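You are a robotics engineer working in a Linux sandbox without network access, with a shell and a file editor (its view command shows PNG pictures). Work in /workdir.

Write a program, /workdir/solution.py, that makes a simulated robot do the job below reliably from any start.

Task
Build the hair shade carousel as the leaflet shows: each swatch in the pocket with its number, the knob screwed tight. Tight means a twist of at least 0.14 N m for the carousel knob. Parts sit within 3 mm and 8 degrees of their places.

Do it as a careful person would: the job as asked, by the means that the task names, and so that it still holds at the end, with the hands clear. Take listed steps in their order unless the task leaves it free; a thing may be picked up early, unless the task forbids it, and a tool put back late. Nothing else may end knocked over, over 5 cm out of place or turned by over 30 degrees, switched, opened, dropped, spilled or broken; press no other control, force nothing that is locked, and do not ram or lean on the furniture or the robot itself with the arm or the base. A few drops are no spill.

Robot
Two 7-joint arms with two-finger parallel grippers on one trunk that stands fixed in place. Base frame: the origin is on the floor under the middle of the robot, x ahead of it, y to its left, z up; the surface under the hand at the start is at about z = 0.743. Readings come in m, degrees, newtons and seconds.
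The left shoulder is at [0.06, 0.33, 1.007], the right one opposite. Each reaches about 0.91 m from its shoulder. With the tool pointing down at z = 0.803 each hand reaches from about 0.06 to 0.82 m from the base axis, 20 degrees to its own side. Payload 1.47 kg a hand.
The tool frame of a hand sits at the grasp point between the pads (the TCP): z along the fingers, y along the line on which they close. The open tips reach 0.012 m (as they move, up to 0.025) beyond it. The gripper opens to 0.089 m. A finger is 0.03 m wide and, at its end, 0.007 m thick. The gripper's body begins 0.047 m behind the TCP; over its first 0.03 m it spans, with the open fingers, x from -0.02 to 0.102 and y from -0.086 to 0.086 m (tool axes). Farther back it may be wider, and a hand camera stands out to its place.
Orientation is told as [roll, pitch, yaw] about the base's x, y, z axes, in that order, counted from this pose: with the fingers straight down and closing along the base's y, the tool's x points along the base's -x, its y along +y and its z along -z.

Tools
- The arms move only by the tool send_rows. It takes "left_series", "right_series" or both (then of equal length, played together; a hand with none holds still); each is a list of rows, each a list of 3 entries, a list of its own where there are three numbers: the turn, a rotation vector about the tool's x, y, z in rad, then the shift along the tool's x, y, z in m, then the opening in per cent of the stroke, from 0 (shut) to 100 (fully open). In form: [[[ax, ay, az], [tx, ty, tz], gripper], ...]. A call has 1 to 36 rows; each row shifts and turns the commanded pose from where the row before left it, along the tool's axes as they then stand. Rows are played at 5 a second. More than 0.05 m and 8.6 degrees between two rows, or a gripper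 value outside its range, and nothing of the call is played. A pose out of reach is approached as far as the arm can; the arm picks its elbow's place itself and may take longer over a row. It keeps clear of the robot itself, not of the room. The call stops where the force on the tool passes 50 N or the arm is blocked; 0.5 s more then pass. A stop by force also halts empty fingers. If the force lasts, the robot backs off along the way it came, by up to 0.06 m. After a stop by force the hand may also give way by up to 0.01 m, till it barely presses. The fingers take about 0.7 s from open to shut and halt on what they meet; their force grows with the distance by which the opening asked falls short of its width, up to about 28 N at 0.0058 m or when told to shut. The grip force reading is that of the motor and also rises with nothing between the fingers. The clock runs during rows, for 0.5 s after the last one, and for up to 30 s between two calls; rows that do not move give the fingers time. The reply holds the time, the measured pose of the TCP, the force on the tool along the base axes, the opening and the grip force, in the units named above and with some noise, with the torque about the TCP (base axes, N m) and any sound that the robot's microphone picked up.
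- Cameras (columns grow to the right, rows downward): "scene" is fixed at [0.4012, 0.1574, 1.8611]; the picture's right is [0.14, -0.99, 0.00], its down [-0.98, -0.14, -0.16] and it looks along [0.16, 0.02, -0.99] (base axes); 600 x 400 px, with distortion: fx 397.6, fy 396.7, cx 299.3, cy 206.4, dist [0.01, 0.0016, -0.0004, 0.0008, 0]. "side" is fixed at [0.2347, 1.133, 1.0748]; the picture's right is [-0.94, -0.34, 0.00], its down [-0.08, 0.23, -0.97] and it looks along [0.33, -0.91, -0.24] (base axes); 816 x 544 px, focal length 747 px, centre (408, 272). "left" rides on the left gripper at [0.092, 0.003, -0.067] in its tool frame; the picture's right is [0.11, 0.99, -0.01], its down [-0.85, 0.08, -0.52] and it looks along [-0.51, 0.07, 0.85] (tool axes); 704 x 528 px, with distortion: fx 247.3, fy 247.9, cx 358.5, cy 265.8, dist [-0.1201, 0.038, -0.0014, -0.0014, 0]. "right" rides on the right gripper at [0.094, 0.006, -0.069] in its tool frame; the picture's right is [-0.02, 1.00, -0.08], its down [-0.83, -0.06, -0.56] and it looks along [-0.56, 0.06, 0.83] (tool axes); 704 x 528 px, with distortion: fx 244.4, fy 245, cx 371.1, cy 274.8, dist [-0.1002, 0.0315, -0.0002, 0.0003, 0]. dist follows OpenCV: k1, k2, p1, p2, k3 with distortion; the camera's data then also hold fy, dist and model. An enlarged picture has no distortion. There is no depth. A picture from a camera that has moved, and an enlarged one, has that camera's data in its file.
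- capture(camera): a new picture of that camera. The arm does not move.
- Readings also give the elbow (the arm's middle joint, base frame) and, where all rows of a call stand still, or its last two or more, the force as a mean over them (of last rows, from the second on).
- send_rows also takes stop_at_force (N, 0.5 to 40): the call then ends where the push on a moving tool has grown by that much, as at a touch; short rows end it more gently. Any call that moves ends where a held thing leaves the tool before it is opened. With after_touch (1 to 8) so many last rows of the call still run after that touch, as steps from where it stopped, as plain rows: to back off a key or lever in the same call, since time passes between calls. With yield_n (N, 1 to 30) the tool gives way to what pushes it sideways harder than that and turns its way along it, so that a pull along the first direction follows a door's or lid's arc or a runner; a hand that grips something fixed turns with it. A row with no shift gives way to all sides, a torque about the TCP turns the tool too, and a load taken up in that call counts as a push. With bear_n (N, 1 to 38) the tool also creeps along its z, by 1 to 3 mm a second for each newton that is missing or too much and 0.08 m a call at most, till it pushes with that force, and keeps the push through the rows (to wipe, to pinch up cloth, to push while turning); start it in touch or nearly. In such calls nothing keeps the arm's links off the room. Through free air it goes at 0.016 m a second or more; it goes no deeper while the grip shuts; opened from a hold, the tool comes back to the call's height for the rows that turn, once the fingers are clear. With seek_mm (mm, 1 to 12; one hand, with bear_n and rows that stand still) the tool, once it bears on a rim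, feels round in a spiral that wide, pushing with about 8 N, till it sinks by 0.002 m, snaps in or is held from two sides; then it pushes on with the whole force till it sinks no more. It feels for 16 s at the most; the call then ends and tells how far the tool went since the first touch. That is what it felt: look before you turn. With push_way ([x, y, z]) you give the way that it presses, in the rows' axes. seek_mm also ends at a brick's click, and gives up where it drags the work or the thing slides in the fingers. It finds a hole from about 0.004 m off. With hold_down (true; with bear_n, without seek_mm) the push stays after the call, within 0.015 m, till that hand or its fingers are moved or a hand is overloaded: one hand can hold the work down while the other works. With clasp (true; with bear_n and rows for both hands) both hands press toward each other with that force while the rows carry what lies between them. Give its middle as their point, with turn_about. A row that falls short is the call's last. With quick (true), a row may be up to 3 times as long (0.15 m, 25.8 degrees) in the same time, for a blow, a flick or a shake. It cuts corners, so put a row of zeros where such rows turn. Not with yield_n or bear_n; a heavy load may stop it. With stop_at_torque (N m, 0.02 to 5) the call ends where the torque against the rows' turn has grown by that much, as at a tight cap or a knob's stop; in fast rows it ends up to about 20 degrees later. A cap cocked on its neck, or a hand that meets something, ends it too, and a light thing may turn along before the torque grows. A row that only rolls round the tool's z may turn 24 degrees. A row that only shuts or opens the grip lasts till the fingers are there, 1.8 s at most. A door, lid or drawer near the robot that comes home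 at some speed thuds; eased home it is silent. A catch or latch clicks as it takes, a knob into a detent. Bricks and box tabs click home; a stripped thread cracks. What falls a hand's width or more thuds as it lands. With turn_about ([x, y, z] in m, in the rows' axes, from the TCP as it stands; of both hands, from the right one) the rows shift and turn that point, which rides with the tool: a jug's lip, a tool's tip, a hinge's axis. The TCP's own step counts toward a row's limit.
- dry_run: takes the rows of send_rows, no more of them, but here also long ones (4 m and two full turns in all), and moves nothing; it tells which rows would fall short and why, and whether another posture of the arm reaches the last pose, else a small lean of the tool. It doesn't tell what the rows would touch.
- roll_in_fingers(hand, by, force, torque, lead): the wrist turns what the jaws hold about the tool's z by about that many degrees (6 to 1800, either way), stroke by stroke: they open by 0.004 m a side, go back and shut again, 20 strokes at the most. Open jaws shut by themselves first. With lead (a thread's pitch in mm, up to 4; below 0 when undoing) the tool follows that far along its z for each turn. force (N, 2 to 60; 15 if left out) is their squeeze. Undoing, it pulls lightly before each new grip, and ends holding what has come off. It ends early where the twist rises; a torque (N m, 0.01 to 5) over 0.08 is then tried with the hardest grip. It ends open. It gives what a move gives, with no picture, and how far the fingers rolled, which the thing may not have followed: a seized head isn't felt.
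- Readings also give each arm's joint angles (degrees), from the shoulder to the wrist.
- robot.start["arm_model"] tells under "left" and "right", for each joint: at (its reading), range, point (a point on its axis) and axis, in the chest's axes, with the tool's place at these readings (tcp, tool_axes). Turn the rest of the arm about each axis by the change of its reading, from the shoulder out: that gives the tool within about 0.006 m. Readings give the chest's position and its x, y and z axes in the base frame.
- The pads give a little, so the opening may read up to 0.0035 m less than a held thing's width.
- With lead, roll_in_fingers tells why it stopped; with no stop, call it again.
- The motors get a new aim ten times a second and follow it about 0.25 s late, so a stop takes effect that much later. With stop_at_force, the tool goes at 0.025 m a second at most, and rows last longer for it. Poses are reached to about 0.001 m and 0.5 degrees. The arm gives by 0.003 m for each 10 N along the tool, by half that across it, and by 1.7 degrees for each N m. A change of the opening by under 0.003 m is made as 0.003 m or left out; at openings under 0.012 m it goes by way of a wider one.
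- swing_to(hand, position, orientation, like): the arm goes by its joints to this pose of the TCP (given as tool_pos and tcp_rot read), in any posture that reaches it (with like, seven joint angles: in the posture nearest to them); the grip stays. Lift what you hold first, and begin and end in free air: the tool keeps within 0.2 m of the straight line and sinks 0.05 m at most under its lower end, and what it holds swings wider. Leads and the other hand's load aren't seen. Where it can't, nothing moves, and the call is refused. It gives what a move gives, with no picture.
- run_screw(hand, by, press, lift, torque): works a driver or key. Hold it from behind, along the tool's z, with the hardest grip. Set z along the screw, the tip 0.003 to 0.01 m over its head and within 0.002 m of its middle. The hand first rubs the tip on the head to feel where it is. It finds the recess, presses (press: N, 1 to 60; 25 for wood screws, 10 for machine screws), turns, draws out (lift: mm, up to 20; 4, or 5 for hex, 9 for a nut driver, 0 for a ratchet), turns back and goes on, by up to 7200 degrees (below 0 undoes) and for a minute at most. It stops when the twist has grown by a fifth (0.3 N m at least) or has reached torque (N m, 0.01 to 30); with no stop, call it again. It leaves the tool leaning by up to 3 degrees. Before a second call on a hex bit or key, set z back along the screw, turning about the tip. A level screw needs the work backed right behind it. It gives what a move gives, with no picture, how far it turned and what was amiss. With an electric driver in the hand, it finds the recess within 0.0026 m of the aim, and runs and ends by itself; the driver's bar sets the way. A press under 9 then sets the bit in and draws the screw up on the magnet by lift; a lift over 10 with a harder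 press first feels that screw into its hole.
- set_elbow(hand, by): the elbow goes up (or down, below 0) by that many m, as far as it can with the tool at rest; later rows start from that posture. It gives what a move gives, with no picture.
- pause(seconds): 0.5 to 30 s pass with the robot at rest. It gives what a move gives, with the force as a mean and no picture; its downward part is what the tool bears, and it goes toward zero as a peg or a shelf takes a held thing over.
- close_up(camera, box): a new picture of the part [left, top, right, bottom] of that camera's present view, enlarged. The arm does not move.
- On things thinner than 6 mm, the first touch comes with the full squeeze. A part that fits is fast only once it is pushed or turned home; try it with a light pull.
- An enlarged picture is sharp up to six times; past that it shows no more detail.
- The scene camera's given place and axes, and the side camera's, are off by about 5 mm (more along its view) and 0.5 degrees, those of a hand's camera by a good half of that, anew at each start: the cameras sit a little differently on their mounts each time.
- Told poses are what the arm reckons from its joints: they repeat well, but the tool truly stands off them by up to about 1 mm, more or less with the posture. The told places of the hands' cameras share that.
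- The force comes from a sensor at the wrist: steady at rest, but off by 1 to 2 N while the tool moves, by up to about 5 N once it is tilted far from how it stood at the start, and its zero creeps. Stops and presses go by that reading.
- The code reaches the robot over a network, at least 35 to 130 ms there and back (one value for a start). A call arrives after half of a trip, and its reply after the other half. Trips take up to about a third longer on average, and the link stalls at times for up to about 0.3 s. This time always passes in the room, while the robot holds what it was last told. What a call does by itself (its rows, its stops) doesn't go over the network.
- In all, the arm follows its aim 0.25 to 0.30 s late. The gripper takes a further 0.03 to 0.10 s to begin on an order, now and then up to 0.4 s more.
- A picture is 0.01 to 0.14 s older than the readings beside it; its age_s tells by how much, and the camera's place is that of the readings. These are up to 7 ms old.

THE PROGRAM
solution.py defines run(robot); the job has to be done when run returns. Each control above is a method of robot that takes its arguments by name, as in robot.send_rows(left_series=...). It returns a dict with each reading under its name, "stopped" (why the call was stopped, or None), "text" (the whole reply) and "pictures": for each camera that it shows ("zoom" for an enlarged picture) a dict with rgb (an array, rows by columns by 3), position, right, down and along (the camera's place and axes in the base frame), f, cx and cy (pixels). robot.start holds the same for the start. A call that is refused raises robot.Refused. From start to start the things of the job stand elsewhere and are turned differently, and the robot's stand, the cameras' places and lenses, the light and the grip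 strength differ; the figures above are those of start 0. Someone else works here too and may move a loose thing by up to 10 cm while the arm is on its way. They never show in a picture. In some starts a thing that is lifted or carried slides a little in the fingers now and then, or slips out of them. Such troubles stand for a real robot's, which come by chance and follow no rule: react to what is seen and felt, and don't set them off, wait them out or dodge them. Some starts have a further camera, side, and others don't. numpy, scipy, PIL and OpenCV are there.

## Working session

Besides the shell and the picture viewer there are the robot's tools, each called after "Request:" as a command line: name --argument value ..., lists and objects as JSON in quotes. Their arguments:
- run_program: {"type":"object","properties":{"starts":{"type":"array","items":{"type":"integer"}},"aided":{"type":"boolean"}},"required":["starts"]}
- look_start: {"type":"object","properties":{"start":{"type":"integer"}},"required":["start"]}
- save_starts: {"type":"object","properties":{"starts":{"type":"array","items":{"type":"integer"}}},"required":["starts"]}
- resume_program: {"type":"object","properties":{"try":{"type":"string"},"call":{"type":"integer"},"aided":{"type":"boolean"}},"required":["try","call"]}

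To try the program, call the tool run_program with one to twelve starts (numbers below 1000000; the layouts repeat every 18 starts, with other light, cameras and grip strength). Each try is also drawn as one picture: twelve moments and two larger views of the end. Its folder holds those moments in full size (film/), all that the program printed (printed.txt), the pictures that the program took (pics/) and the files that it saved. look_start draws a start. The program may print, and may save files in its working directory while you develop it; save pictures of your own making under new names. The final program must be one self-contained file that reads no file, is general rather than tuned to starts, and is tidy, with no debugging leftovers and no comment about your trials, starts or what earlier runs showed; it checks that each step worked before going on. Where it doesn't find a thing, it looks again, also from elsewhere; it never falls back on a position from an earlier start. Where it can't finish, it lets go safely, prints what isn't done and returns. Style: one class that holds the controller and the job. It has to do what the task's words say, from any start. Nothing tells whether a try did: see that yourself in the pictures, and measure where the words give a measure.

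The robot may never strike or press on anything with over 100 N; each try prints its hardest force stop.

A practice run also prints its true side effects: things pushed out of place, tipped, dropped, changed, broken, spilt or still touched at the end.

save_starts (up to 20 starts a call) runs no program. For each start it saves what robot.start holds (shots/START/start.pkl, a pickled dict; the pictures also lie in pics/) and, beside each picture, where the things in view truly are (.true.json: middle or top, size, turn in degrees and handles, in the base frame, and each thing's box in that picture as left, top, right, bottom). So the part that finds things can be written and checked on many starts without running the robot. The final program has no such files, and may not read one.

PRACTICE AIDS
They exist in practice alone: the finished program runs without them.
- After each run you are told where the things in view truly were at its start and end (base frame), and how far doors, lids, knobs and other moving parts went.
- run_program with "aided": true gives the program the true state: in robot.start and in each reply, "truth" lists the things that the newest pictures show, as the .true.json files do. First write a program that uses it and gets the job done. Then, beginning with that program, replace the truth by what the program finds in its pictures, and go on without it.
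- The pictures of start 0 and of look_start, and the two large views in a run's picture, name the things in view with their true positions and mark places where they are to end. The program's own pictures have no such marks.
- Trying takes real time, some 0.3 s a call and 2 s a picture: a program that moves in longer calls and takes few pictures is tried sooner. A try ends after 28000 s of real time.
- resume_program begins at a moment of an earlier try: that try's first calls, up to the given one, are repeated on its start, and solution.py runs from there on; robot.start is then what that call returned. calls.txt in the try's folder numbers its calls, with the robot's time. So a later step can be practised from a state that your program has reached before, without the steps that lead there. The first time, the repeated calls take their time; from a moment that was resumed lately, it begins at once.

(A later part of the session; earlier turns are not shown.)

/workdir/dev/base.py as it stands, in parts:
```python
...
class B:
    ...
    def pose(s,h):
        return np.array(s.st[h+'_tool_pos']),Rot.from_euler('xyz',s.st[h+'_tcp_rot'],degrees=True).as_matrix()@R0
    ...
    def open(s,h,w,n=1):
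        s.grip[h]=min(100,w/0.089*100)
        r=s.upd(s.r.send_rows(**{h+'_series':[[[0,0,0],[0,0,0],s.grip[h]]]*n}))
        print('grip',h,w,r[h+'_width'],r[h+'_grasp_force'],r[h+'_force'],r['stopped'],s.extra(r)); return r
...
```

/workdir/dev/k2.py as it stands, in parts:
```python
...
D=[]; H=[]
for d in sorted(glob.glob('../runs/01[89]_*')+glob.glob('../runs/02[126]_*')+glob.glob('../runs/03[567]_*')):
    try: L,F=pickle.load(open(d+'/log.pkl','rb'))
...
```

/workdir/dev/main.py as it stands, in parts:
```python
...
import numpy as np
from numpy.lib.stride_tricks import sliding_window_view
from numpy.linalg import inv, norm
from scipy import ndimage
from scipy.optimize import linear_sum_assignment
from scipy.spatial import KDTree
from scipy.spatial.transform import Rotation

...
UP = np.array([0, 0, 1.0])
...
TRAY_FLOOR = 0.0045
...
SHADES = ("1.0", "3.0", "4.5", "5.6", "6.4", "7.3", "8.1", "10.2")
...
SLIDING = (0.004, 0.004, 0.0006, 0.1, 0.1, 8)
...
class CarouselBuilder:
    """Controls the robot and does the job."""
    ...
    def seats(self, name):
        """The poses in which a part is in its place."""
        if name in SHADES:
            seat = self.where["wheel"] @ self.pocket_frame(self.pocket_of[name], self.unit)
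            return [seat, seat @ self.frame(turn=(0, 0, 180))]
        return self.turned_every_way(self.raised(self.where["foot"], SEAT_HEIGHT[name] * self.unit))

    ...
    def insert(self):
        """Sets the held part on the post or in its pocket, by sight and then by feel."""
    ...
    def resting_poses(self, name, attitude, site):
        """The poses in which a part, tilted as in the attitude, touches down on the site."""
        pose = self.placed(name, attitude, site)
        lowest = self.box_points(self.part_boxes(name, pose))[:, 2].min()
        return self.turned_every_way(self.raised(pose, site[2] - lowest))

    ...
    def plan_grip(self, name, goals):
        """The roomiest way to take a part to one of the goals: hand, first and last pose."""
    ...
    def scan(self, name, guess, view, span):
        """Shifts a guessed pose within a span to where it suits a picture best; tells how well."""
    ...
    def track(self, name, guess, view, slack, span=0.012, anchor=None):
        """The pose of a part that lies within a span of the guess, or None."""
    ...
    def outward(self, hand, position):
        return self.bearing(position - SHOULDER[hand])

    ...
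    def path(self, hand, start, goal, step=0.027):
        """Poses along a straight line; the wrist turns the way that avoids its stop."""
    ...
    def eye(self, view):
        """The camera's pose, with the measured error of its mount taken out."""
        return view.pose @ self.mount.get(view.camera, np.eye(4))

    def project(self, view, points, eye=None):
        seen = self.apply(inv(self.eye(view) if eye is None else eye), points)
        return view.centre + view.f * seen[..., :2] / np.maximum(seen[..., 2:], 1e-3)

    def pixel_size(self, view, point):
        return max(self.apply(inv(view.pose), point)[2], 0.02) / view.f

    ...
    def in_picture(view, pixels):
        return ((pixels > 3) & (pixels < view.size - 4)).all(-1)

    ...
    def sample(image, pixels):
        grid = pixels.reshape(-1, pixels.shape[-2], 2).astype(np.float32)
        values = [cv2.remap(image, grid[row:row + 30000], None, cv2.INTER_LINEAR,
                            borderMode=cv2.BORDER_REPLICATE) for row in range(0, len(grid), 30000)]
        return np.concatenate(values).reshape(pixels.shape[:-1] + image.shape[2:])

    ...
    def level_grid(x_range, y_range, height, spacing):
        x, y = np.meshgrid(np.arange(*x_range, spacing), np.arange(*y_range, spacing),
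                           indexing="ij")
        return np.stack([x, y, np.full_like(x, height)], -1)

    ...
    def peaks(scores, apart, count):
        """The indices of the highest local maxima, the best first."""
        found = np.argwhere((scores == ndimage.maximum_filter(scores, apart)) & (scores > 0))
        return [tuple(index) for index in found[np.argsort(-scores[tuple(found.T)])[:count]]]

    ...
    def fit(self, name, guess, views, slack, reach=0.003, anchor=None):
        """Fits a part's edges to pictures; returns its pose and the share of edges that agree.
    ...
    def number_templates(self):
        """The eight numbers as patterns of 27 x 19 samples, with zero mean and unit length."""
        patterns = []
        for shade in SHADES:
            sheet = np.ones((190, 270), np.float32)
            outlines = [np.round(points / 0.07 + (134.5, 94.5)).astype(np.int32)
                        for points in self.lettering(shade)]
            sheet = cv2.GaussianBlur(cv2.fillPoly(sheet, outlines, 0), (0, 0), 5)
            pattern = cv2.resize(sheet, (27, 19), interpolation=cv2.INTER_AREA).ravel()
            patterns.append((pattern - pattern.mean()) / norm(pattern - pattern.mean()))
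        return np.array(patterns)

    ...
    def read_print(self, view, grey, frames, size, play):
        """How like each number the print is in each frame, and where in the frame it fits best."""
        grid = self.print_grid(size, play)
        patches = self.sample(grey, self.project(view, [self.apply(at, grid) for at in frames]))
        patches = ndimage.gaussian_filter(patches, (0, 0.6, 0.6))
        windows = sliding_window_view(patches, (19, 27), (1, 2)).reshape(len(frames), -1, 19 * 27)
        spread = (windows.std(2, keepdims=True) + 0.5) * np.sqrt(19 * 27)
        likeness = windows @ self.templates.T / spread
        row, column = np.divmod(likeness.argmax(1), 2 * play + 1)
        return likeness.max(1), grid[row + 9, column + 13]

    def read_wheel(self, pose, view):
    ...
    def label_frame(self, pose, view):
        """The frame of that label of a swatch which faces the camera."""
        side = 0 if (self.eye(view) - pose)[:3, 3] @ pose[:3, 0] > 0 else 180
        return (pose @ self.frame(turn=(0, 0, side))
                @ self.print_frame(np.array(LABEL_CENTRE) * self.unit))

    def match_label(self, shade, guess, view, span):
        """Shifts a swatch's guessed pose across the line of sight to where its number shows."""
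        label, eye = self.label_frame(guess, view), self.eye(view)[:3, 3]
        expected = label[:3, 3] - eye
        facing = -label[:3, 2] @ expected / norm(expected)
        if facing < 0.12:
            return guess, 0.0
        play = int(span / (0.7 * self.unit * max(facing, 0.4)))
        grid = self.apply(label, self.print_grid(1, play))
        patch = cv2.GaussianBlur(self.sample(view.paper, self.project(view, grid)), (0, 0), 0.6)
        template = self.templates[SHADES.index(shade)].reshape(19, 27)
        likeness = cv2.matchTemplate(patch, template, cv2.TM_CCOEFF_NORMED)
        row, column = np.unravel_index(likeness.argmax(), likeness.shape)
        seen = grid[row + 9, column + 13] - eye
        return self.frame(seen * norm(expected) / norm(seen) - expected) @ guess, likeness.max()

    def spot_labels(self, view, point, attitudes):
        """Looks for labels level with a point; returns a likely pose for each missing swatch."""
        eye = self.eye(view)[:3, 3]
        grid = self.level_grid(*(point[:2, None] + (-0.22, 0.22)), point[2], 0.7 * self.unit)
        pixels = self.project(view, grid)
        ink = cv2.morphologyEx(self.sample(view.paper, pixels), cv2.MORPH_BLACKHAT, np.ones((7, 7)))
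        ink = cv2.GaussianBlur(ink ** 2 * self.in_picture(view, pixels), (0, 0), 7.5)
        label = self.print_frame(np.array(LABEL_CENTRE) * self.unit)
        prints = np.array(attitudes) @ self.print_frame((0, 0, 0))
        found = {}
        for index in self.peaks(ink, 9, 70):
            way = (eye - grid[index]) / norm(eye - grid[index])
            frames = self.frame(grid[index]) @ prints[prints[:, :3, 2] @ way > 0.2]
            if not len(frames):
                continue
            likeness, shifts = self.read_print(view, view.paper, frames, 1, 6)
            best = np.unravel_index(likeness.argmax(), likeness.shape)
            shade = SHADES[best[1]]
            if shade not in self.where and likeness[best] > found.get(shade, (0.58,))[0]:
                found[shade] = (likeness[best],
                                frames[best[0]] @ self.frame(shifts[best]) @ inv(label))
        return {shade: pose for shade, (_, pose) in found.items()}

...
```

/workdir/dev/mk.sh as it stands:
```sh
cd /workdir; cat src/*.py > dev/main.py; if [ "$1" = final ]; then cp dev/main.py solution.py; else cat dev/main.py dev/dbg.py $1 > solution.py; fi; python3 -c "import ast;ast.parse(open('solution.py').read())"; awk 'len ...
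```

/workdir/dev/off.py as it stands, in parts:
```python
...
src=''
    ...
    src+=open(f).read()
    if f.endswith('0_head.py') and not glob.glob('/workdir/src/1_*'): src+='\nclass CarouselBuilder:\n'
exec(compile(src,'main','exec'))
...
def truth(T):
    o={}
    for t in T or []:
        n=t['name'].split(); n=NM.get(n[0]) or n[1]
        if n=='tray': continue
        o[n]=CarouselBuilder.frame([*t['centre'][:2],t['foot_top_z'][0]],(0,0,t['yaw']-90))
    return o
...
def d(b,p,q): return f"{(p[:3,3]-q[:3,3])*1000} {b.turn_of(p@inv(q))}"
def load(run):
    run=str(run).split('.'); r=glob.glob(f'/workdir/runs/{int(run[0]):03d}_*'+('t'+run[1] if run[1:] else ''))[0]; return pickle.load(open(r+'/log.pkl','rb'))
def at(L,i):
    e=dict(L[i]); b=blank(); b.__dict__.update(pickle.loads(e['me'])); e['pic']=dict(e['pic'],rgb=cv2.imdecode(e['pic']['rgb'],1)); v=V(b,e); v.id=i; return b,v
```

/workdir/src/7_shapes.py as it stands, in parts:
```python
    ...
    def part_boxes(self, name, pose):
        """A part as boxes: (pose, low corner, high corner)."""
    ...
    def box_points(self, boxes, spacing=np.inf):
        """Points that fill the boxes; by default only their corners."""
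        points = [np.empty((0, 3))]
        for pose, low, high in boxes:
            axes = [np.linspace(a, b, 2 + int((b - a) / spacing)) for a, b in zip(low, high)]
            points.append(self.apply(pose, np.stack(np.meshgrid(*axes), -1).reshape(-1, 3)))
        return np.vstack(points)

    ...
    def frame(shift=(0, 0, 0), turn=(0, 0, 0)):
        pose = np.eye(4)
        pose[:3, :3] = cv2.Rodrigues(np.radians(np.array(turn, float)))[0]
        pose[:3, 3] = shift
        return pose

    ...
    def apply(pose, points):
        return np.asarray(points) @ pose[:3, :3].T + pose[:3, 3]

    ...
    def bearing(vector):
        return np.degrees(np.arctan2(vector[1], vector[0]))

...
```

View /workdir/v/a.png

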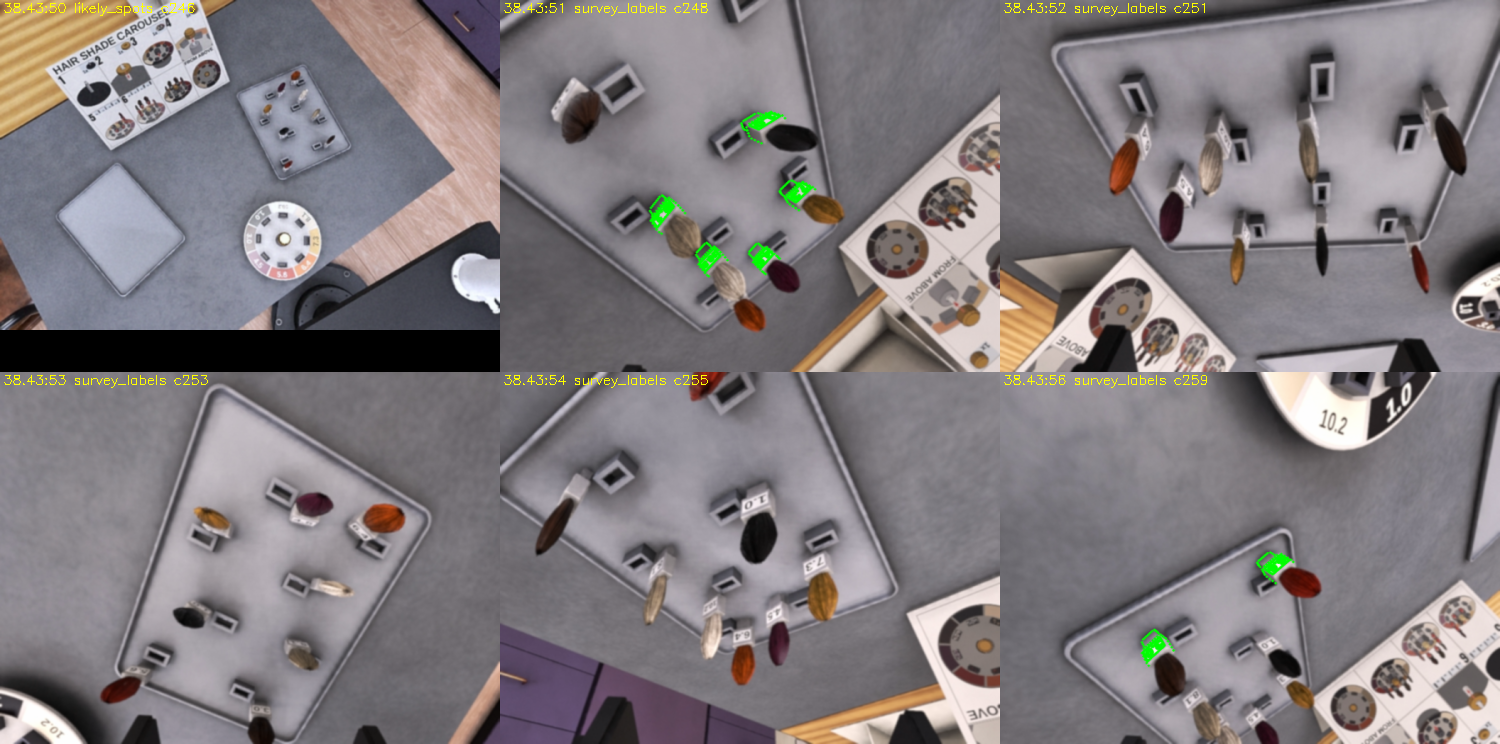

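```bash
cd /workdir/dev && cat > l1.py <<'E'
from off import *
L,F=load('38.43')
P=truth(L[50]['truth'])['6.4']
for i in range(51,100):
    if L[i]['by']!='survey_labels': continue
    b,v=at(L,i); lf=b.label_frame(P,v); eye=b.eye(v)[:3,3]; w=eye-lf[:3,3]; px=b.project(v,lf[:3,3])
    if not b.in_picture(v,px): continue
    lk=b.read_print(v,v.paper,[lf],1,6)[0][0]
    ax=b.eye(v)[:3,2]; pt=eye+ax*(lf[2,3]-eye[2])/ax[2]
    g=b.scan('6.4',P,v,.004)[0]; p,q=b.fit('6.4',g,[v],SLIDING,.001)
    if lk[4]>.45: print(i,'pt',pt[:2],'dist',norm(w).round(2),'facing',(lf[:3,2]@w/norm(w)).round(2),'px',round(b.pixel_size(v,lf[:3,3])*1000,2),lk,round(q,2))
E
python3 l1.py
```

```text
52 pt [ 0.72 -0.04] dist 0.28 facing 0.33 px 0.55 [0.45 0.45 0.49 0.58 0.74 0.37 0.55 0.35] 0.86
53 pt [ 0.64 -0.13] dist 0.27 facing 0.33 px 0.65 [0.4  0.42 0.48 0.53 0.69 0.39 0.53 0.35] 0.85
54 pt [ 0.77 -0.13] dist 0.38 facing 0.76 px 0.82 [0.47 0.49 0.54 0.59 0.78 0.46 0.61 0.47] 0.84
61 pt [ 0.57 -0.11] dist 0.48 facing 0.72 px 0.93 [0.46 0.47 0.5  0.58 0.76 0.41 0.56 0.44] 0.82
62 pt [ 0.62 -0.06] dist 0.52 facing 0.89 px 1.09 [0.44 0.43 0.47 0.55 0.71 0.4  0.56 0.41] 0.76
75 pt [ 0.84 -0.21] dist 0.31 facing 0.68 px 0.79 [0.48 0.48 0.45 0.52 0.67 0.39 0.52 0.29] 0.81
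76 pt [ 0.74 -0.09] dist 0.3 facing 0.23 px 0.62 [0.31 0.27 0.32 0.4  0.56 0.22 0.38 0.27] 0.75
77 pt [ 0.67 -0.18] dist 0.26 facing 0.2 px 0.65 [0.38 0.38 0.42 0.45 0.56 0.38 0.52 0.21] 0.77
78 pt [ 0.79 -0.18] dist 0.34 facing 0.72 px 0.74 [0.46 0.5  0.53 0.6  0.8  0.43 0.61 0.45] 0.88
85 pt [ 0.55 -0.18] dist 0.43 facing 0.74 px 0.78 [0.48 0.53 0.55 0.66 0.83 0.45 0.64 0.48] 0.89
```

```bash
cd /workdir/dev && cat > l2.py <<'E'
from off import *
L,F=load('38.43')
P=truth(L[50]['truth'])['6.4']; ims=[]
for i in (52,53,54,78,85):
    b,v=at(L,i); lf=b.label_frame(P,v); point=np.array([.68,-.11,b.table+TRAY_FLOOR+25*b.unit])
    grid=b.level_grid(*(point[:2, None] + (-0.22, 0.22)), point[2], 0.7 * b.unit); px=b.project(v,grid); pap=b.sample(v.paper,px)
    ink=cv2.morphologyEx(pap,cv2.MORPH_BLACKHAT,np.ones((7,7))); ink2=cv2.GaussianBlur(ink**2*b.in_picture(v,px),(0,0),7.5)
    pk=b.peaks(ink2,9,999); d=[norm(grid[k]-lf[:3,3]) for k in pk]; j=np.argmin(d); print(i,len(pk),'rank',j,'dist',round(d[j]*1000,1),lf[2,3]-point[2])
    c=np.unravel_index(norm(grid-lf[:3,3],axis=2).argmin(),ink.shape); s=np.s_[c[0]-50:c[0]+50,c[1]-50:c[1]+50]
    ims.append(cv2.resize(np.vstack([pap[s],ink[s]*3,ink2[s]/ink2[s].max()*255]).clip(0,255).astype(np.uint8),None,fx=2.2,fy=2.2))
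cv2.imwrite('../v/a.png',np.hstack(ims))
E
python3 l2.py
```

```text
52 126 rank 10 dist 4.6 -0.00023775892621069605
53 149 rank 34 dist 10.5 -0.00023775892621069605
54 127 rank 3 dist 8.1 -0.00023775892621069605
78 104 rank 3 dist 7.3 -0.00023775892621069605
85 114 rank 1 dist 11.3 -0.00023775892621069605
```

View /workdir/v/a.png

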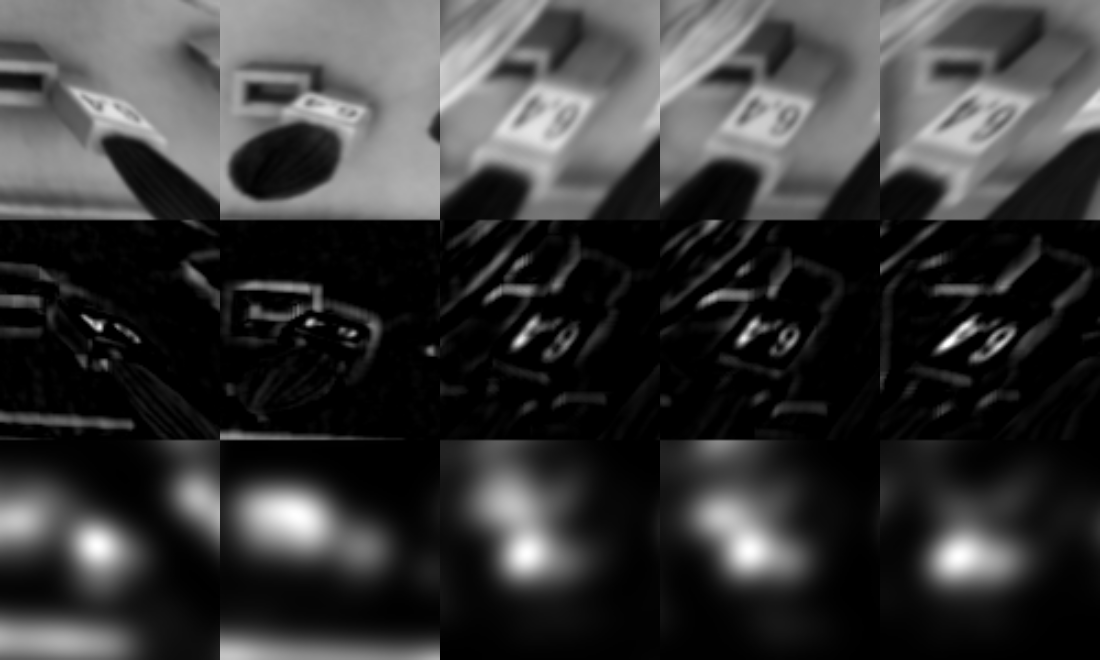

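```bash
cd /workdir && cat > /tmp/e.py <<'E'
import sys; sys.path.insert(0,'dev'); from rep import *
rep('''from numpy.lib.stride_tricks import sliding_window_view
''','')
rep('''from scipy.spatial import KDTree
''','''from scipy.signal import fftconvolve
from scipy.spatial import KDTree
''')
rep('''interpolation=cv2.INTER_AREA).ravel()''','''interpolation=cv2.INTER_AREA)''')
rep('''        template = self.templates[SHADES.index(shade)].reshape(19, 27)
''','''        template = self.templates[SHADES.index(shade)]
''')
rep('''        windows = sliding_window_view(patches, (19, 27), (1, 2)).reshape(len(frames), -1, 19 * 27)
        spread = (windows.std(2, keepdims=True) + 0.5) * np.sqrt(19 * 27)
        likeness = windows @ self.templates.T / spread
        row, column = np.divmod(likeness.argmax(1), 2 * play + 1)
        return likeness.max(1), grid[row + 9, column + 13]
''','''        mean, square = (ndimage.uniform_filter(power, (1, 19, 27))[:, None, 9:-9, 13:-13]
                        for power in (patches, patches ** 2))
        spread = (np.sqrt(abs(square - mean ** 2)) + 0.5) * np.sqrt(19 * 27)
        match = fftconvolve(patches[:, None], self.templates[None, :, ::-1, ::-1], "valid", (2, 3))
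        likeness = (match / spread).reshape(len(frames), len(SHADES), -1)
        row, column = np.divmod(likeness.argmax(2), 2 * play + 1)
        return likeness.max(2), grid[row + 9, column + 13]
''')
E
python3 /tmp/e.py; sh dev/mk.sh; cd dev; cat > l3.py <<'E'
import off; from off import *
import os
if not os.path.exists('labs.pkl'):
    D=[]
    for d in sorted(glob.glob('../runs/01[89]_*')+glob.glob('../runs/02[12]_*')+glob.glob('../runs/038_*')):
        try: L,F=pickle.load(open(d+'/log.pkl','rb'))
        except Exception: continue
        ids=[i for i,e in enumerate(L) if e['by']=='survey_labels']
        for i in [i for i in ids if i<ids[0]+4][:4 if '043' in d or 't43' in d else 2]: D.append((d[8:],i,L[i]))
    pickle.dump(D,open('labs.pkl','wb'))
D=pickle.load(open('labs.pkl','rb'))
for pw,play,bl in eval(sys.argv[1]):
    ns={}; exec(src.replace('ink ** 2 * self.in_picture(view, pixels), (0, 0), 7.5',f'ink ** {pw} * self.in_picture(view, pixels), (0, 0), {bl}').replace('frames, 1, 6)',f'frames, 1, {play})'),ns)
    CarouselBuilder.spot_labels=ns['CarouselBuilder'].spot_labels
    can=got=false=0; t0=time.time()
    for tag,i,e in D:
        b,v=at({i:e},i); T=truth(e['truth']); b.where={k:p for k,p in b.where.items() if k not in SHADES}
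        T={k:p for k,p in T.items() if k in SHADES}
        c=np.r_[np.mean([p[:2,3] for p in T.values()],0),b.table+TRAY_FLOOR+25*b.unit]
        can+=sum(b.track(k,p,v,SLIDING,.004) is not None for k,p in T.items())
        for k,g in b.spot_labels(v,c,[b.frame(turn=(0,0,t)) for t in range(0,360,6)]).items():
            p=b.track(k,g,v,SLIDING,.002)
            if p is not None:
                if k in T and norm((p-T[k])[:2,3])<.007: got+=1
                else: false+=1; print('  false',tag,i,k,k in T and (p-T[k])[:3,3]*1000)
    print(pw,play,bl,'views',len(D),'can',can,'got',got,'false',false,'s/view',round((time.time()-t0)/len(D),1),flush=True)
E
export OMP_NUM_THREADS=1; python3 l3.py "[(2,6,7.5)]"; python3 l3.py "[(2,11,7.5),(1,11,7.5)]" & python3 l3.py "[(2,14,7.5),(2,11,10)]"; wait
```

```text
1733 dev/main.py
2 6 7.5 views 16 can 68 got 59 false 0 s/view 1.7
2 11 7.5 views 16 can 68 got 64 false 0 s/view 2.0
2 14 7.5 views 16 can 68 got 64 false 0 s/view 2.2
1 11 7.5 views 16 can 68 got 63 false 0 s/view 2.0
  false 022_start24 72 1.0 [-2.89  7.39 -8.2 ]
2 11 10 views 16 can 68 got 61 false 1 s/view 1.9
```

```bash
cd /workdir && cat > /tmp/e.py <<'E'
import sys; sys.path.insert(0,'dev'); from rep import *
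rep('frames, 1, 6)','frames, 1, 12)')
E
python3 /tmp/e.py; cd dev; cat > w1.py <<'E'
import off; from off import *
import os
if not os.path.exists('w1.pkl'):
    L,F=load('38.42'); pickle.dump(L[101],open('w1.pkl','wb'))
b,v=at({0:pickle.load(open('w1.pkl','rb'))},0); real=b.where['5.6']; W0=dict(b.where)
base={k:p for k,p in b.where.items() if k not in SHADES}; W=base['wheel']; u=b.unit
g=np.random.default_rng(1); cases=[(dict(W0),'5.6','real')]
while len(cases)<60:
    n=g.integers(0,8); b.where=dict(base)
    for s in SHADES[:n]: b.where[s]=b.seats(s)[0]
    kind=['flat','edge','over'][len(cases)%3]; name=SHADES[n]
    pts=b.box_points([x for k,p in b.where.items() for x in b.part_boxes(k,p)],.003); pts=pts[pts[:,2]>W[2,3]+7.5*u]; tr=KDTree(pts)
    for _ in range(3000):
        h={'flat':4.7,'edge':12,'over':10}[kind]; r=g.uniform(20,70); a=g.uniform(0,6.3)
        p=b.frame(b.apply(W,np.array([r*np.cos(a),r*np.sin(a),6.2+h])*u),(0,0,g.uniform(0,360)))@b.frame(turn=(0,90+(g.choice([-8,8]) if kind=='over' else 0),0))@b.frame((0,0,-35*u),(0,0,90*(kind=='edge')))
        if tr.query(b.box_points(b.part_boxes(name,p),.003))[0].min()>.0018:
            b.where[name]=p; cases.append((b.where,name,kind)); break
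def cover(tag):
    r={}; t0=time.time()
    for wh,name,kind in cases:
        b.where=wh; pose=wh[name]; site=np.array([.39,-.12,b.table])
        swing=b.outward("right",site)-90-b.bearing(pose[:3,2]); lying=b.frame(turn=(0,0,swing))@pose@b.frame(turn=(0,0,25))
        r.setdefault(kind,[]).append(bool(b.plan_grip(name,b.resting_poses(name,lying,site+.012*UP)[:1])))
    print(tag,{k:f'{sum(x)}/{len(x)}' for k,x in r.items()},round(time.time()-t0),flush=True)
exec(sys.argv[1])
E
export OMP_NUM_THREADS=1; python3 w1.py "
cover('now')
HOLDS['swatch']+=((74,3,1.5),(8,2.7,1.5),(20,4.7,1),(43,3.5,1.5))
cover('holds')" & python3 w1.py "
ow=b.open_width
b.open_width=lambda n: .019 if abs(b.where[n][2,0])<.2 else ow(n)
cover('thin')
HOLDS['swatch']+=((74,3,1.5),(8,2.7,1.5),(20,4.7,1),(43,3.5,1.5))
cover('thin+holds')"; wait
```

```text
now {'real': '0/1', 'edge': '1/20', 'over': '0/20', 'flat': '0/19'} 13
thin {'real': '0/1', 'edge': '1/20', 'over': '0/20', 'flat': '0/19'} 14
holds {'real': '0/1', 'edge': '3/20', 'over': '0/20', 'flat': '0/19'} 22
thin+holds {'real': '0/1', 'edge': '3/20', 'over': '0/20', 'flat': '0/19'} 22
```

```bash
cd /workdir; wc -l src/*.py; cat src/0_head.py | cut -c1-140 | head -150; cat dev/w1.py
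```

```text
  137 src/0_head.py
  230 src/1_job.py
  326 src/2_handle.py
  348 src/3_find.py
  171 src/5_motion.py
  292 src/6_measure.py
  229 src/7_shapes.py
 1733 total
"""Builds the hair shade carousel: ring, wheel and knob on the post, then the eight swatches.

Poses are 4 x 4 matrices, lengths are in metres and angles in degrees. The parts are described in
model units (about a millimetre; their true length is measured on the wheel), with the origin in
the middle of the underside and z up. A swatch's labels face along its x and -x.
"""
from itertools import islice, product
from types import SimpleNamespace

import cv2
import numpy as np
from numpy.linalg import inv, norm
from scipy import ndimage
from scipy.optimize import linear_sum_assignment
from scipy.signal import fftconvolve
from scipy.spatial import KDTree
from scipy.spatial.transform import Rotation

HANDS = ("left", "right")
SHOULDER = {"left": np.array([0.06, 0.33, 1.007]), "right": np.array([0.06, -0.33, 1.007])}
PARKED = {"left": (0.28, 0.64, 1.05), "right": (0.28, -0.64, 1.05)}
PARKED_JOINTS = (-55, -19, 0, 123, 0, 76, 0)
UPPER_ARM, FOREARM, WRIST_OFFSET, HAND_LENGTH = 0.298, 0.351, 0.076, 0.247
STROKE = 0.089
EMPTY_GRIP = 0.003
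MAX_SPIN = 150
MAX_LEAN = 53
UP = np.array([0, 0, 1.0])
WORK_AREA = ((0.22, 0.90), (-0.55, 0.85))
BUILDING_SITE = (0.41, 0.12)            # where both hands reach well from above
LAY_BY = (0.39, -0.12)                  # where they can also lean far over
ROUGH_TABLE_HEIGHT = 0.743
TRAY_FLOOR = 0.0045
WHEEL_WEIGHT = 2.6                      # newtons, where a model unit is a millimetre

# The gripper as boxes (low corner, high corner) in its tool frame. A finger's y counts from the
# face of its pad.
FINGER_BOXES = (
    ((-0.016, 0, -0.015), (0.016, 0.007, 0.025)),
    ((-0.008, 0, -0.015), (0.008, 0.0145, 0.017)),
    ((-0.015, 0, -0.034), (0.015, 0.0175, -0.015)),
    ((-0.0095, 0, -0.034), (0.0095, 0.025, -0.024)),
    ((-0.0095, 0, -0.042), (0.0095, 0.036, -0.034)),
    ((-0.0095, 0, -0.060), (0.0095, 0.052, -0.042)),
)
BODY_BOXES = (
    ((-0.026, -0.052, -0.077), (0.026, 0.052, -0.049)),
    ((-0.045, -0.060, -0.250), (0.045, 0.060, -0.070)),
    ((0.045, -0.030, -0.110), (0.106, 0.030, -0.055)),
    ((-0.125, -0.060, -0.310), (0.125, 0.060, -0.200)),
)

# The swatches in the order of the leaflet.
SHADES = ("1.0", "3.0", "4.5", "5.6", "6.4", "7.3", "8.1", "10.2")

# Round parts as (radius, height) from the underside to the top.
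PROFILES = {
    "foot": ((61.3, 0), (61.3, 11.6), (20, 24)),
    "post": ((5.96, 24), (5.96, 67)),
    "stud": ((4.09, 67), (4.09, 79.4), (2.9, 80.6)),
    "ring": ((17.5, 0), (18.7, 1), (18.7, 9.3), (17.5, 10.3)),
    "disc": ((100, 0), (100, 6.2)),
    "hub": ((17.0, 6.2), (17.0, 32.8), (15.8, 34)),
    "knob": ((12, 0), (15.6, 4), (15.6, 17), (14.3, 20), (12.2, 22.8)),
}
ROUND_PARTS = {"foot": ("foot", "post", "stud"), "ring": ("ring",), "wheel": ("disc", "hub"),
               "knob": ("knob",)}
BRASS = ("ring", "knob")
BORE_RADIUS = 6.25
POST_TOP = 80.6
SEAT_HEIGHT = {"ring": 24, "wheel": 34, "knob": 69}
DISC_TOP = 6.2
POCKET_RADIUS = 62.0
POCKET_BOX = ((-6.85, -12.0, 0), (6.85, 12.0, 13.6))
SWATCH_BOXES = (
    ((-2.7, -8.0, 0), (2.7, 8.0, 14.7)),
    ((-4.7, -11.35, 14.7), (4.7, 11.35, 35.55)),
    ((-3.5, -10.5, 35.55), (3.5, 10.5, 50)),
    ((-4.2, -12.8, 50), (4.2, 12.8, 70)),
    ((-3.0, -9.0, 70), (3.0, 9.0, 82)),
)
LABEL_CENTRE = (4.95, 0, 25)
LABEL_HALF_SIZE = (10.0, 7.04)

# How a fallen part may lie: the step between the ways it points, its tilts and its own spins.
ATTITUDES = {
    "foot": (90, (8,), (0,)),
    "ring": (30, (25, 55, 90), (0,)),
    "wheel": (60, (12, 26), range(0, 45, 5)),
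    "knob": (15, (25, 65, 90, 115, 172), (0,)),
    "swatch": (15, (25, 50, 70, 90, 110), range(0, 180, 20)),
}
# Where a fallen part can be held: how far along its axis, how far the pads may reach under the
# axis there, and how poor a hold it is.
HOLDS = {
    "foot": ((55, 6, 0),),
    "ring": ((5, 10, 0),),
    "wheel": ((24, 10, 0),),
    "knob": ((11, 8, 0), (6, 5, 1)),
    "swatch": ((28, 4.7, 0), (60, 4.7, 0.5), (33, 4.7, 0.5), (53, 4.7, 1), (67, 4.7, 1)),
}

# The printed numbers: (size, baseline) where they differ from the usual, and the outline of each
# character in tenths of a model unit, ink on the right-hand side.
TYPESETTING = {"4.5": (1, -4.17), "10.2": (0.718, -3.02)}
USUAL_TYPESETTING = (1, -4.33)
GLYPHS = {
    ".": "10,4 9,6 9,20 12,21 26,20 27,19 26,4",
    "0": "33,1 27,2 20,5 15,10 10,16 7,26 6,34 5,56 8,73 11,80 14,85 23,91 29,92 38,93 45,92 "
         "51,89 56,85 59,80 64,66 65,55 66,41 62,23 59,15 56,10 47,3 39,1 | 34,14 41,16 44,19 "
         "47,26 48,40 48,59 46,71 42,78 36,80 31,79 26,76 23,66 22,55 22,34 24,23 28,17",
    "1": "9,3 8,5 8,13 9,15 27,16 30,18 30,73 29,75 27,75 9,65 8,67 9,76 30,91 46,91 47,89 47,19 "
         "48,17 50,16 66,15 67,14 67,4 65,3",
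    "2": "5,4 3,6 3,13 7,22 15,32 40,55 44,62 46,68 45,73 43,76 40,79 35,80 27,79 20,69 7,70 "
         "5,71 5,73 7,80 14,87 19,91 26,93 39,94 50,91 57,85 61,79 63,70 62,60 54,48 28,24 26,19 "
         "29,16 63,16 65,13 64,5 63,3",
    "3": "29,2 20,4 11,9 6,15 3,24 6,26 19,27 26,17 33,14 40,15 46,18 48,26 48,32 46,36 40,40 "
         "27,42 25,44 25,52 26,54 38,55 44,60 46,66 46,73 41,79 33,80 26,77 20,69 7,70 5,70 5,72 "
         "9,82 17,89 29,93 41,93 49,91 54,88 59,84 62,78 64,68 62,61 58,55 50,50 49,49 50,47 "
         "58,44 63,38 66,31 66,22 62,12 54,5 43,2",
    "4": "44,3 42,5 42,18 41,21 4,22 2,23 2,34 38,90 41,91 56,91 58,90 58,37 61,34 68,34 70,33 "
         "70,24 69,22 61,22 59,20 58,5 57,4 | 18,35 39,34 42,36 42,69 41,71 39,70 18,38 17,36",
    "5": "18,4 13,8 9,12 5,20 5,24 20,26 21,25 24,19 27,16 33,14 38,14 43,17 47,21 49,28 49,34 "
         "46,44 42,47 38,48 30,48 21,42 8,42 7,42 9,90 12,91 61,91 62,89 62,81 61,79 28,79 26,78 "
         "25,76 24,59 26,57 35,61 46,61 54,58 60,53 65,45 67,36 67,27 64,17 57,9 47,3 41,2 30,2",
    "6": "31,1 24,3 18,7 12,12 9,18 5,34 5,59 9,74 12,80 18,87 24,90 30,92 43,93 49,91 55,88 "
         "61,81 63,73 61,72 49,70 41,79 38,80 32,79 28,76 25,71 23,65 22,54 24,53 31,58 39,60 "
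         "47,59 56,55 61,50 65,41 66,34 66,24 62,13 54,6 44,2 | 35,14 41,15 45,18 48,24 49,30 "
         "48,36 46,42 42,45 37,46 32,46 28,44 24,38 23,34 23,28 26,20 31,16",
    "7": "19,3 18,5 19,14 25,37 32,51 48,77 46,79 7,78 5,81 6,90 8,92 64,91 65,89 65,79 49,51 "
         "42,34 38,20 36,4 33,3",
    "8": "27,2 18,4 12,8 8,12 5,19 4,29 6,36 10,43 19,49 18,51 11,56 8,61 6,68 6,74 10,83 17,89 "
         "27,92 42,92 49,91 56,87 61,83 64,76 64,67 63,61 60,56 52,49 60,43 64,38 66,31 66,21 "
         "62,12 55,6 44,2 | 34,54 39,55 43,57 46,60 47,65 47,72 45,77 42,80 36,82 31,82 28,80 "
         "24,76 23,70 24,63 26,59 29,56 | 33,12 39,13 44,15 47,18 48,23 49,31 47,38 43,42 38,43 "
         "32,43 27,41 23,37 22,31 22,24 23,19 27,15",
}
import off; from off import *
import os
if not os.path.exists('w1.pkl'):
    L,F=load('38.42'); pickle.dump(L[101],open('w1.pkl','wb'))
b,v=at({0:pickle.load(open('w1.pkl','rb'))},0); real=b.where['5.6']; W0=dict(b.where)
base={k:p for k,p in b.where.items() if k not in SHADES}; W=base['wheel']; u=b.unit
g=np.random.default_rng(1); cases=[(dict(W0),'5.6','real')]
while len(cases)<60:
    n=g.integers(0,8); b.where=dict(base)
    for s in SHADES[:n]: b.where[s]=b.seats(s)[0]
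    kind=['flat','edge','over'][len(cases)%3]; name=SHADES[n]
    pts=b.box_points([x for k,p in b.where.items() for x in b.part_boxes(k,p)],.003); pts=pts[pts[:,2]>W[2,3]+7.5*u]; tr=KDTree(pts)
    for _ in range(3000):
        h={'flat':4.7,'edge':12,'over':10}[kind]; r=g.uniform(20,70); a=g.uniform(0,6.3)
        p=b.frame(b.apply(W,np.array([r*np.cos(a),r*np.sin(a),6.2+h])*u),(0,0,g.uniform(0,360)))@b.frame(turn=(0,90+(g.choice([-8,8]) if kind=='over' else 0),0))@b.frame((0,0,-35*u),(0,0,90*(kind=='edge')))
        if tr.query(b.box_points(b.part_boxes(name,p),.003))[0].min()>.0018:
            b.where[name]=p; cases.append((b.where,name,kind)); break
def cover(tag):
    r={}; t0=time.time()
    for wh,name,kind in cases:
        b.where=wh; pose=wh[name]; site=np.array([.39,-.12,b.table])
        swing=b.outward("right",site)-90-b.bearing(pose[:3,2]); lying=b.frame(turn=(0,0,swing))@pose@b.frame(turn=(0,0,25))
        r.setdefault(kind,[]).append(bool(b.plan_grip(name,b.resting_poses(name,lying,site+.012*UP)[:1])))
    print(tag,{k:f'{sum(x)}/{len(x)}' for k,x in r.items()},round(time.time()-t0),flush=True)
exec(sys.argv[1])
```

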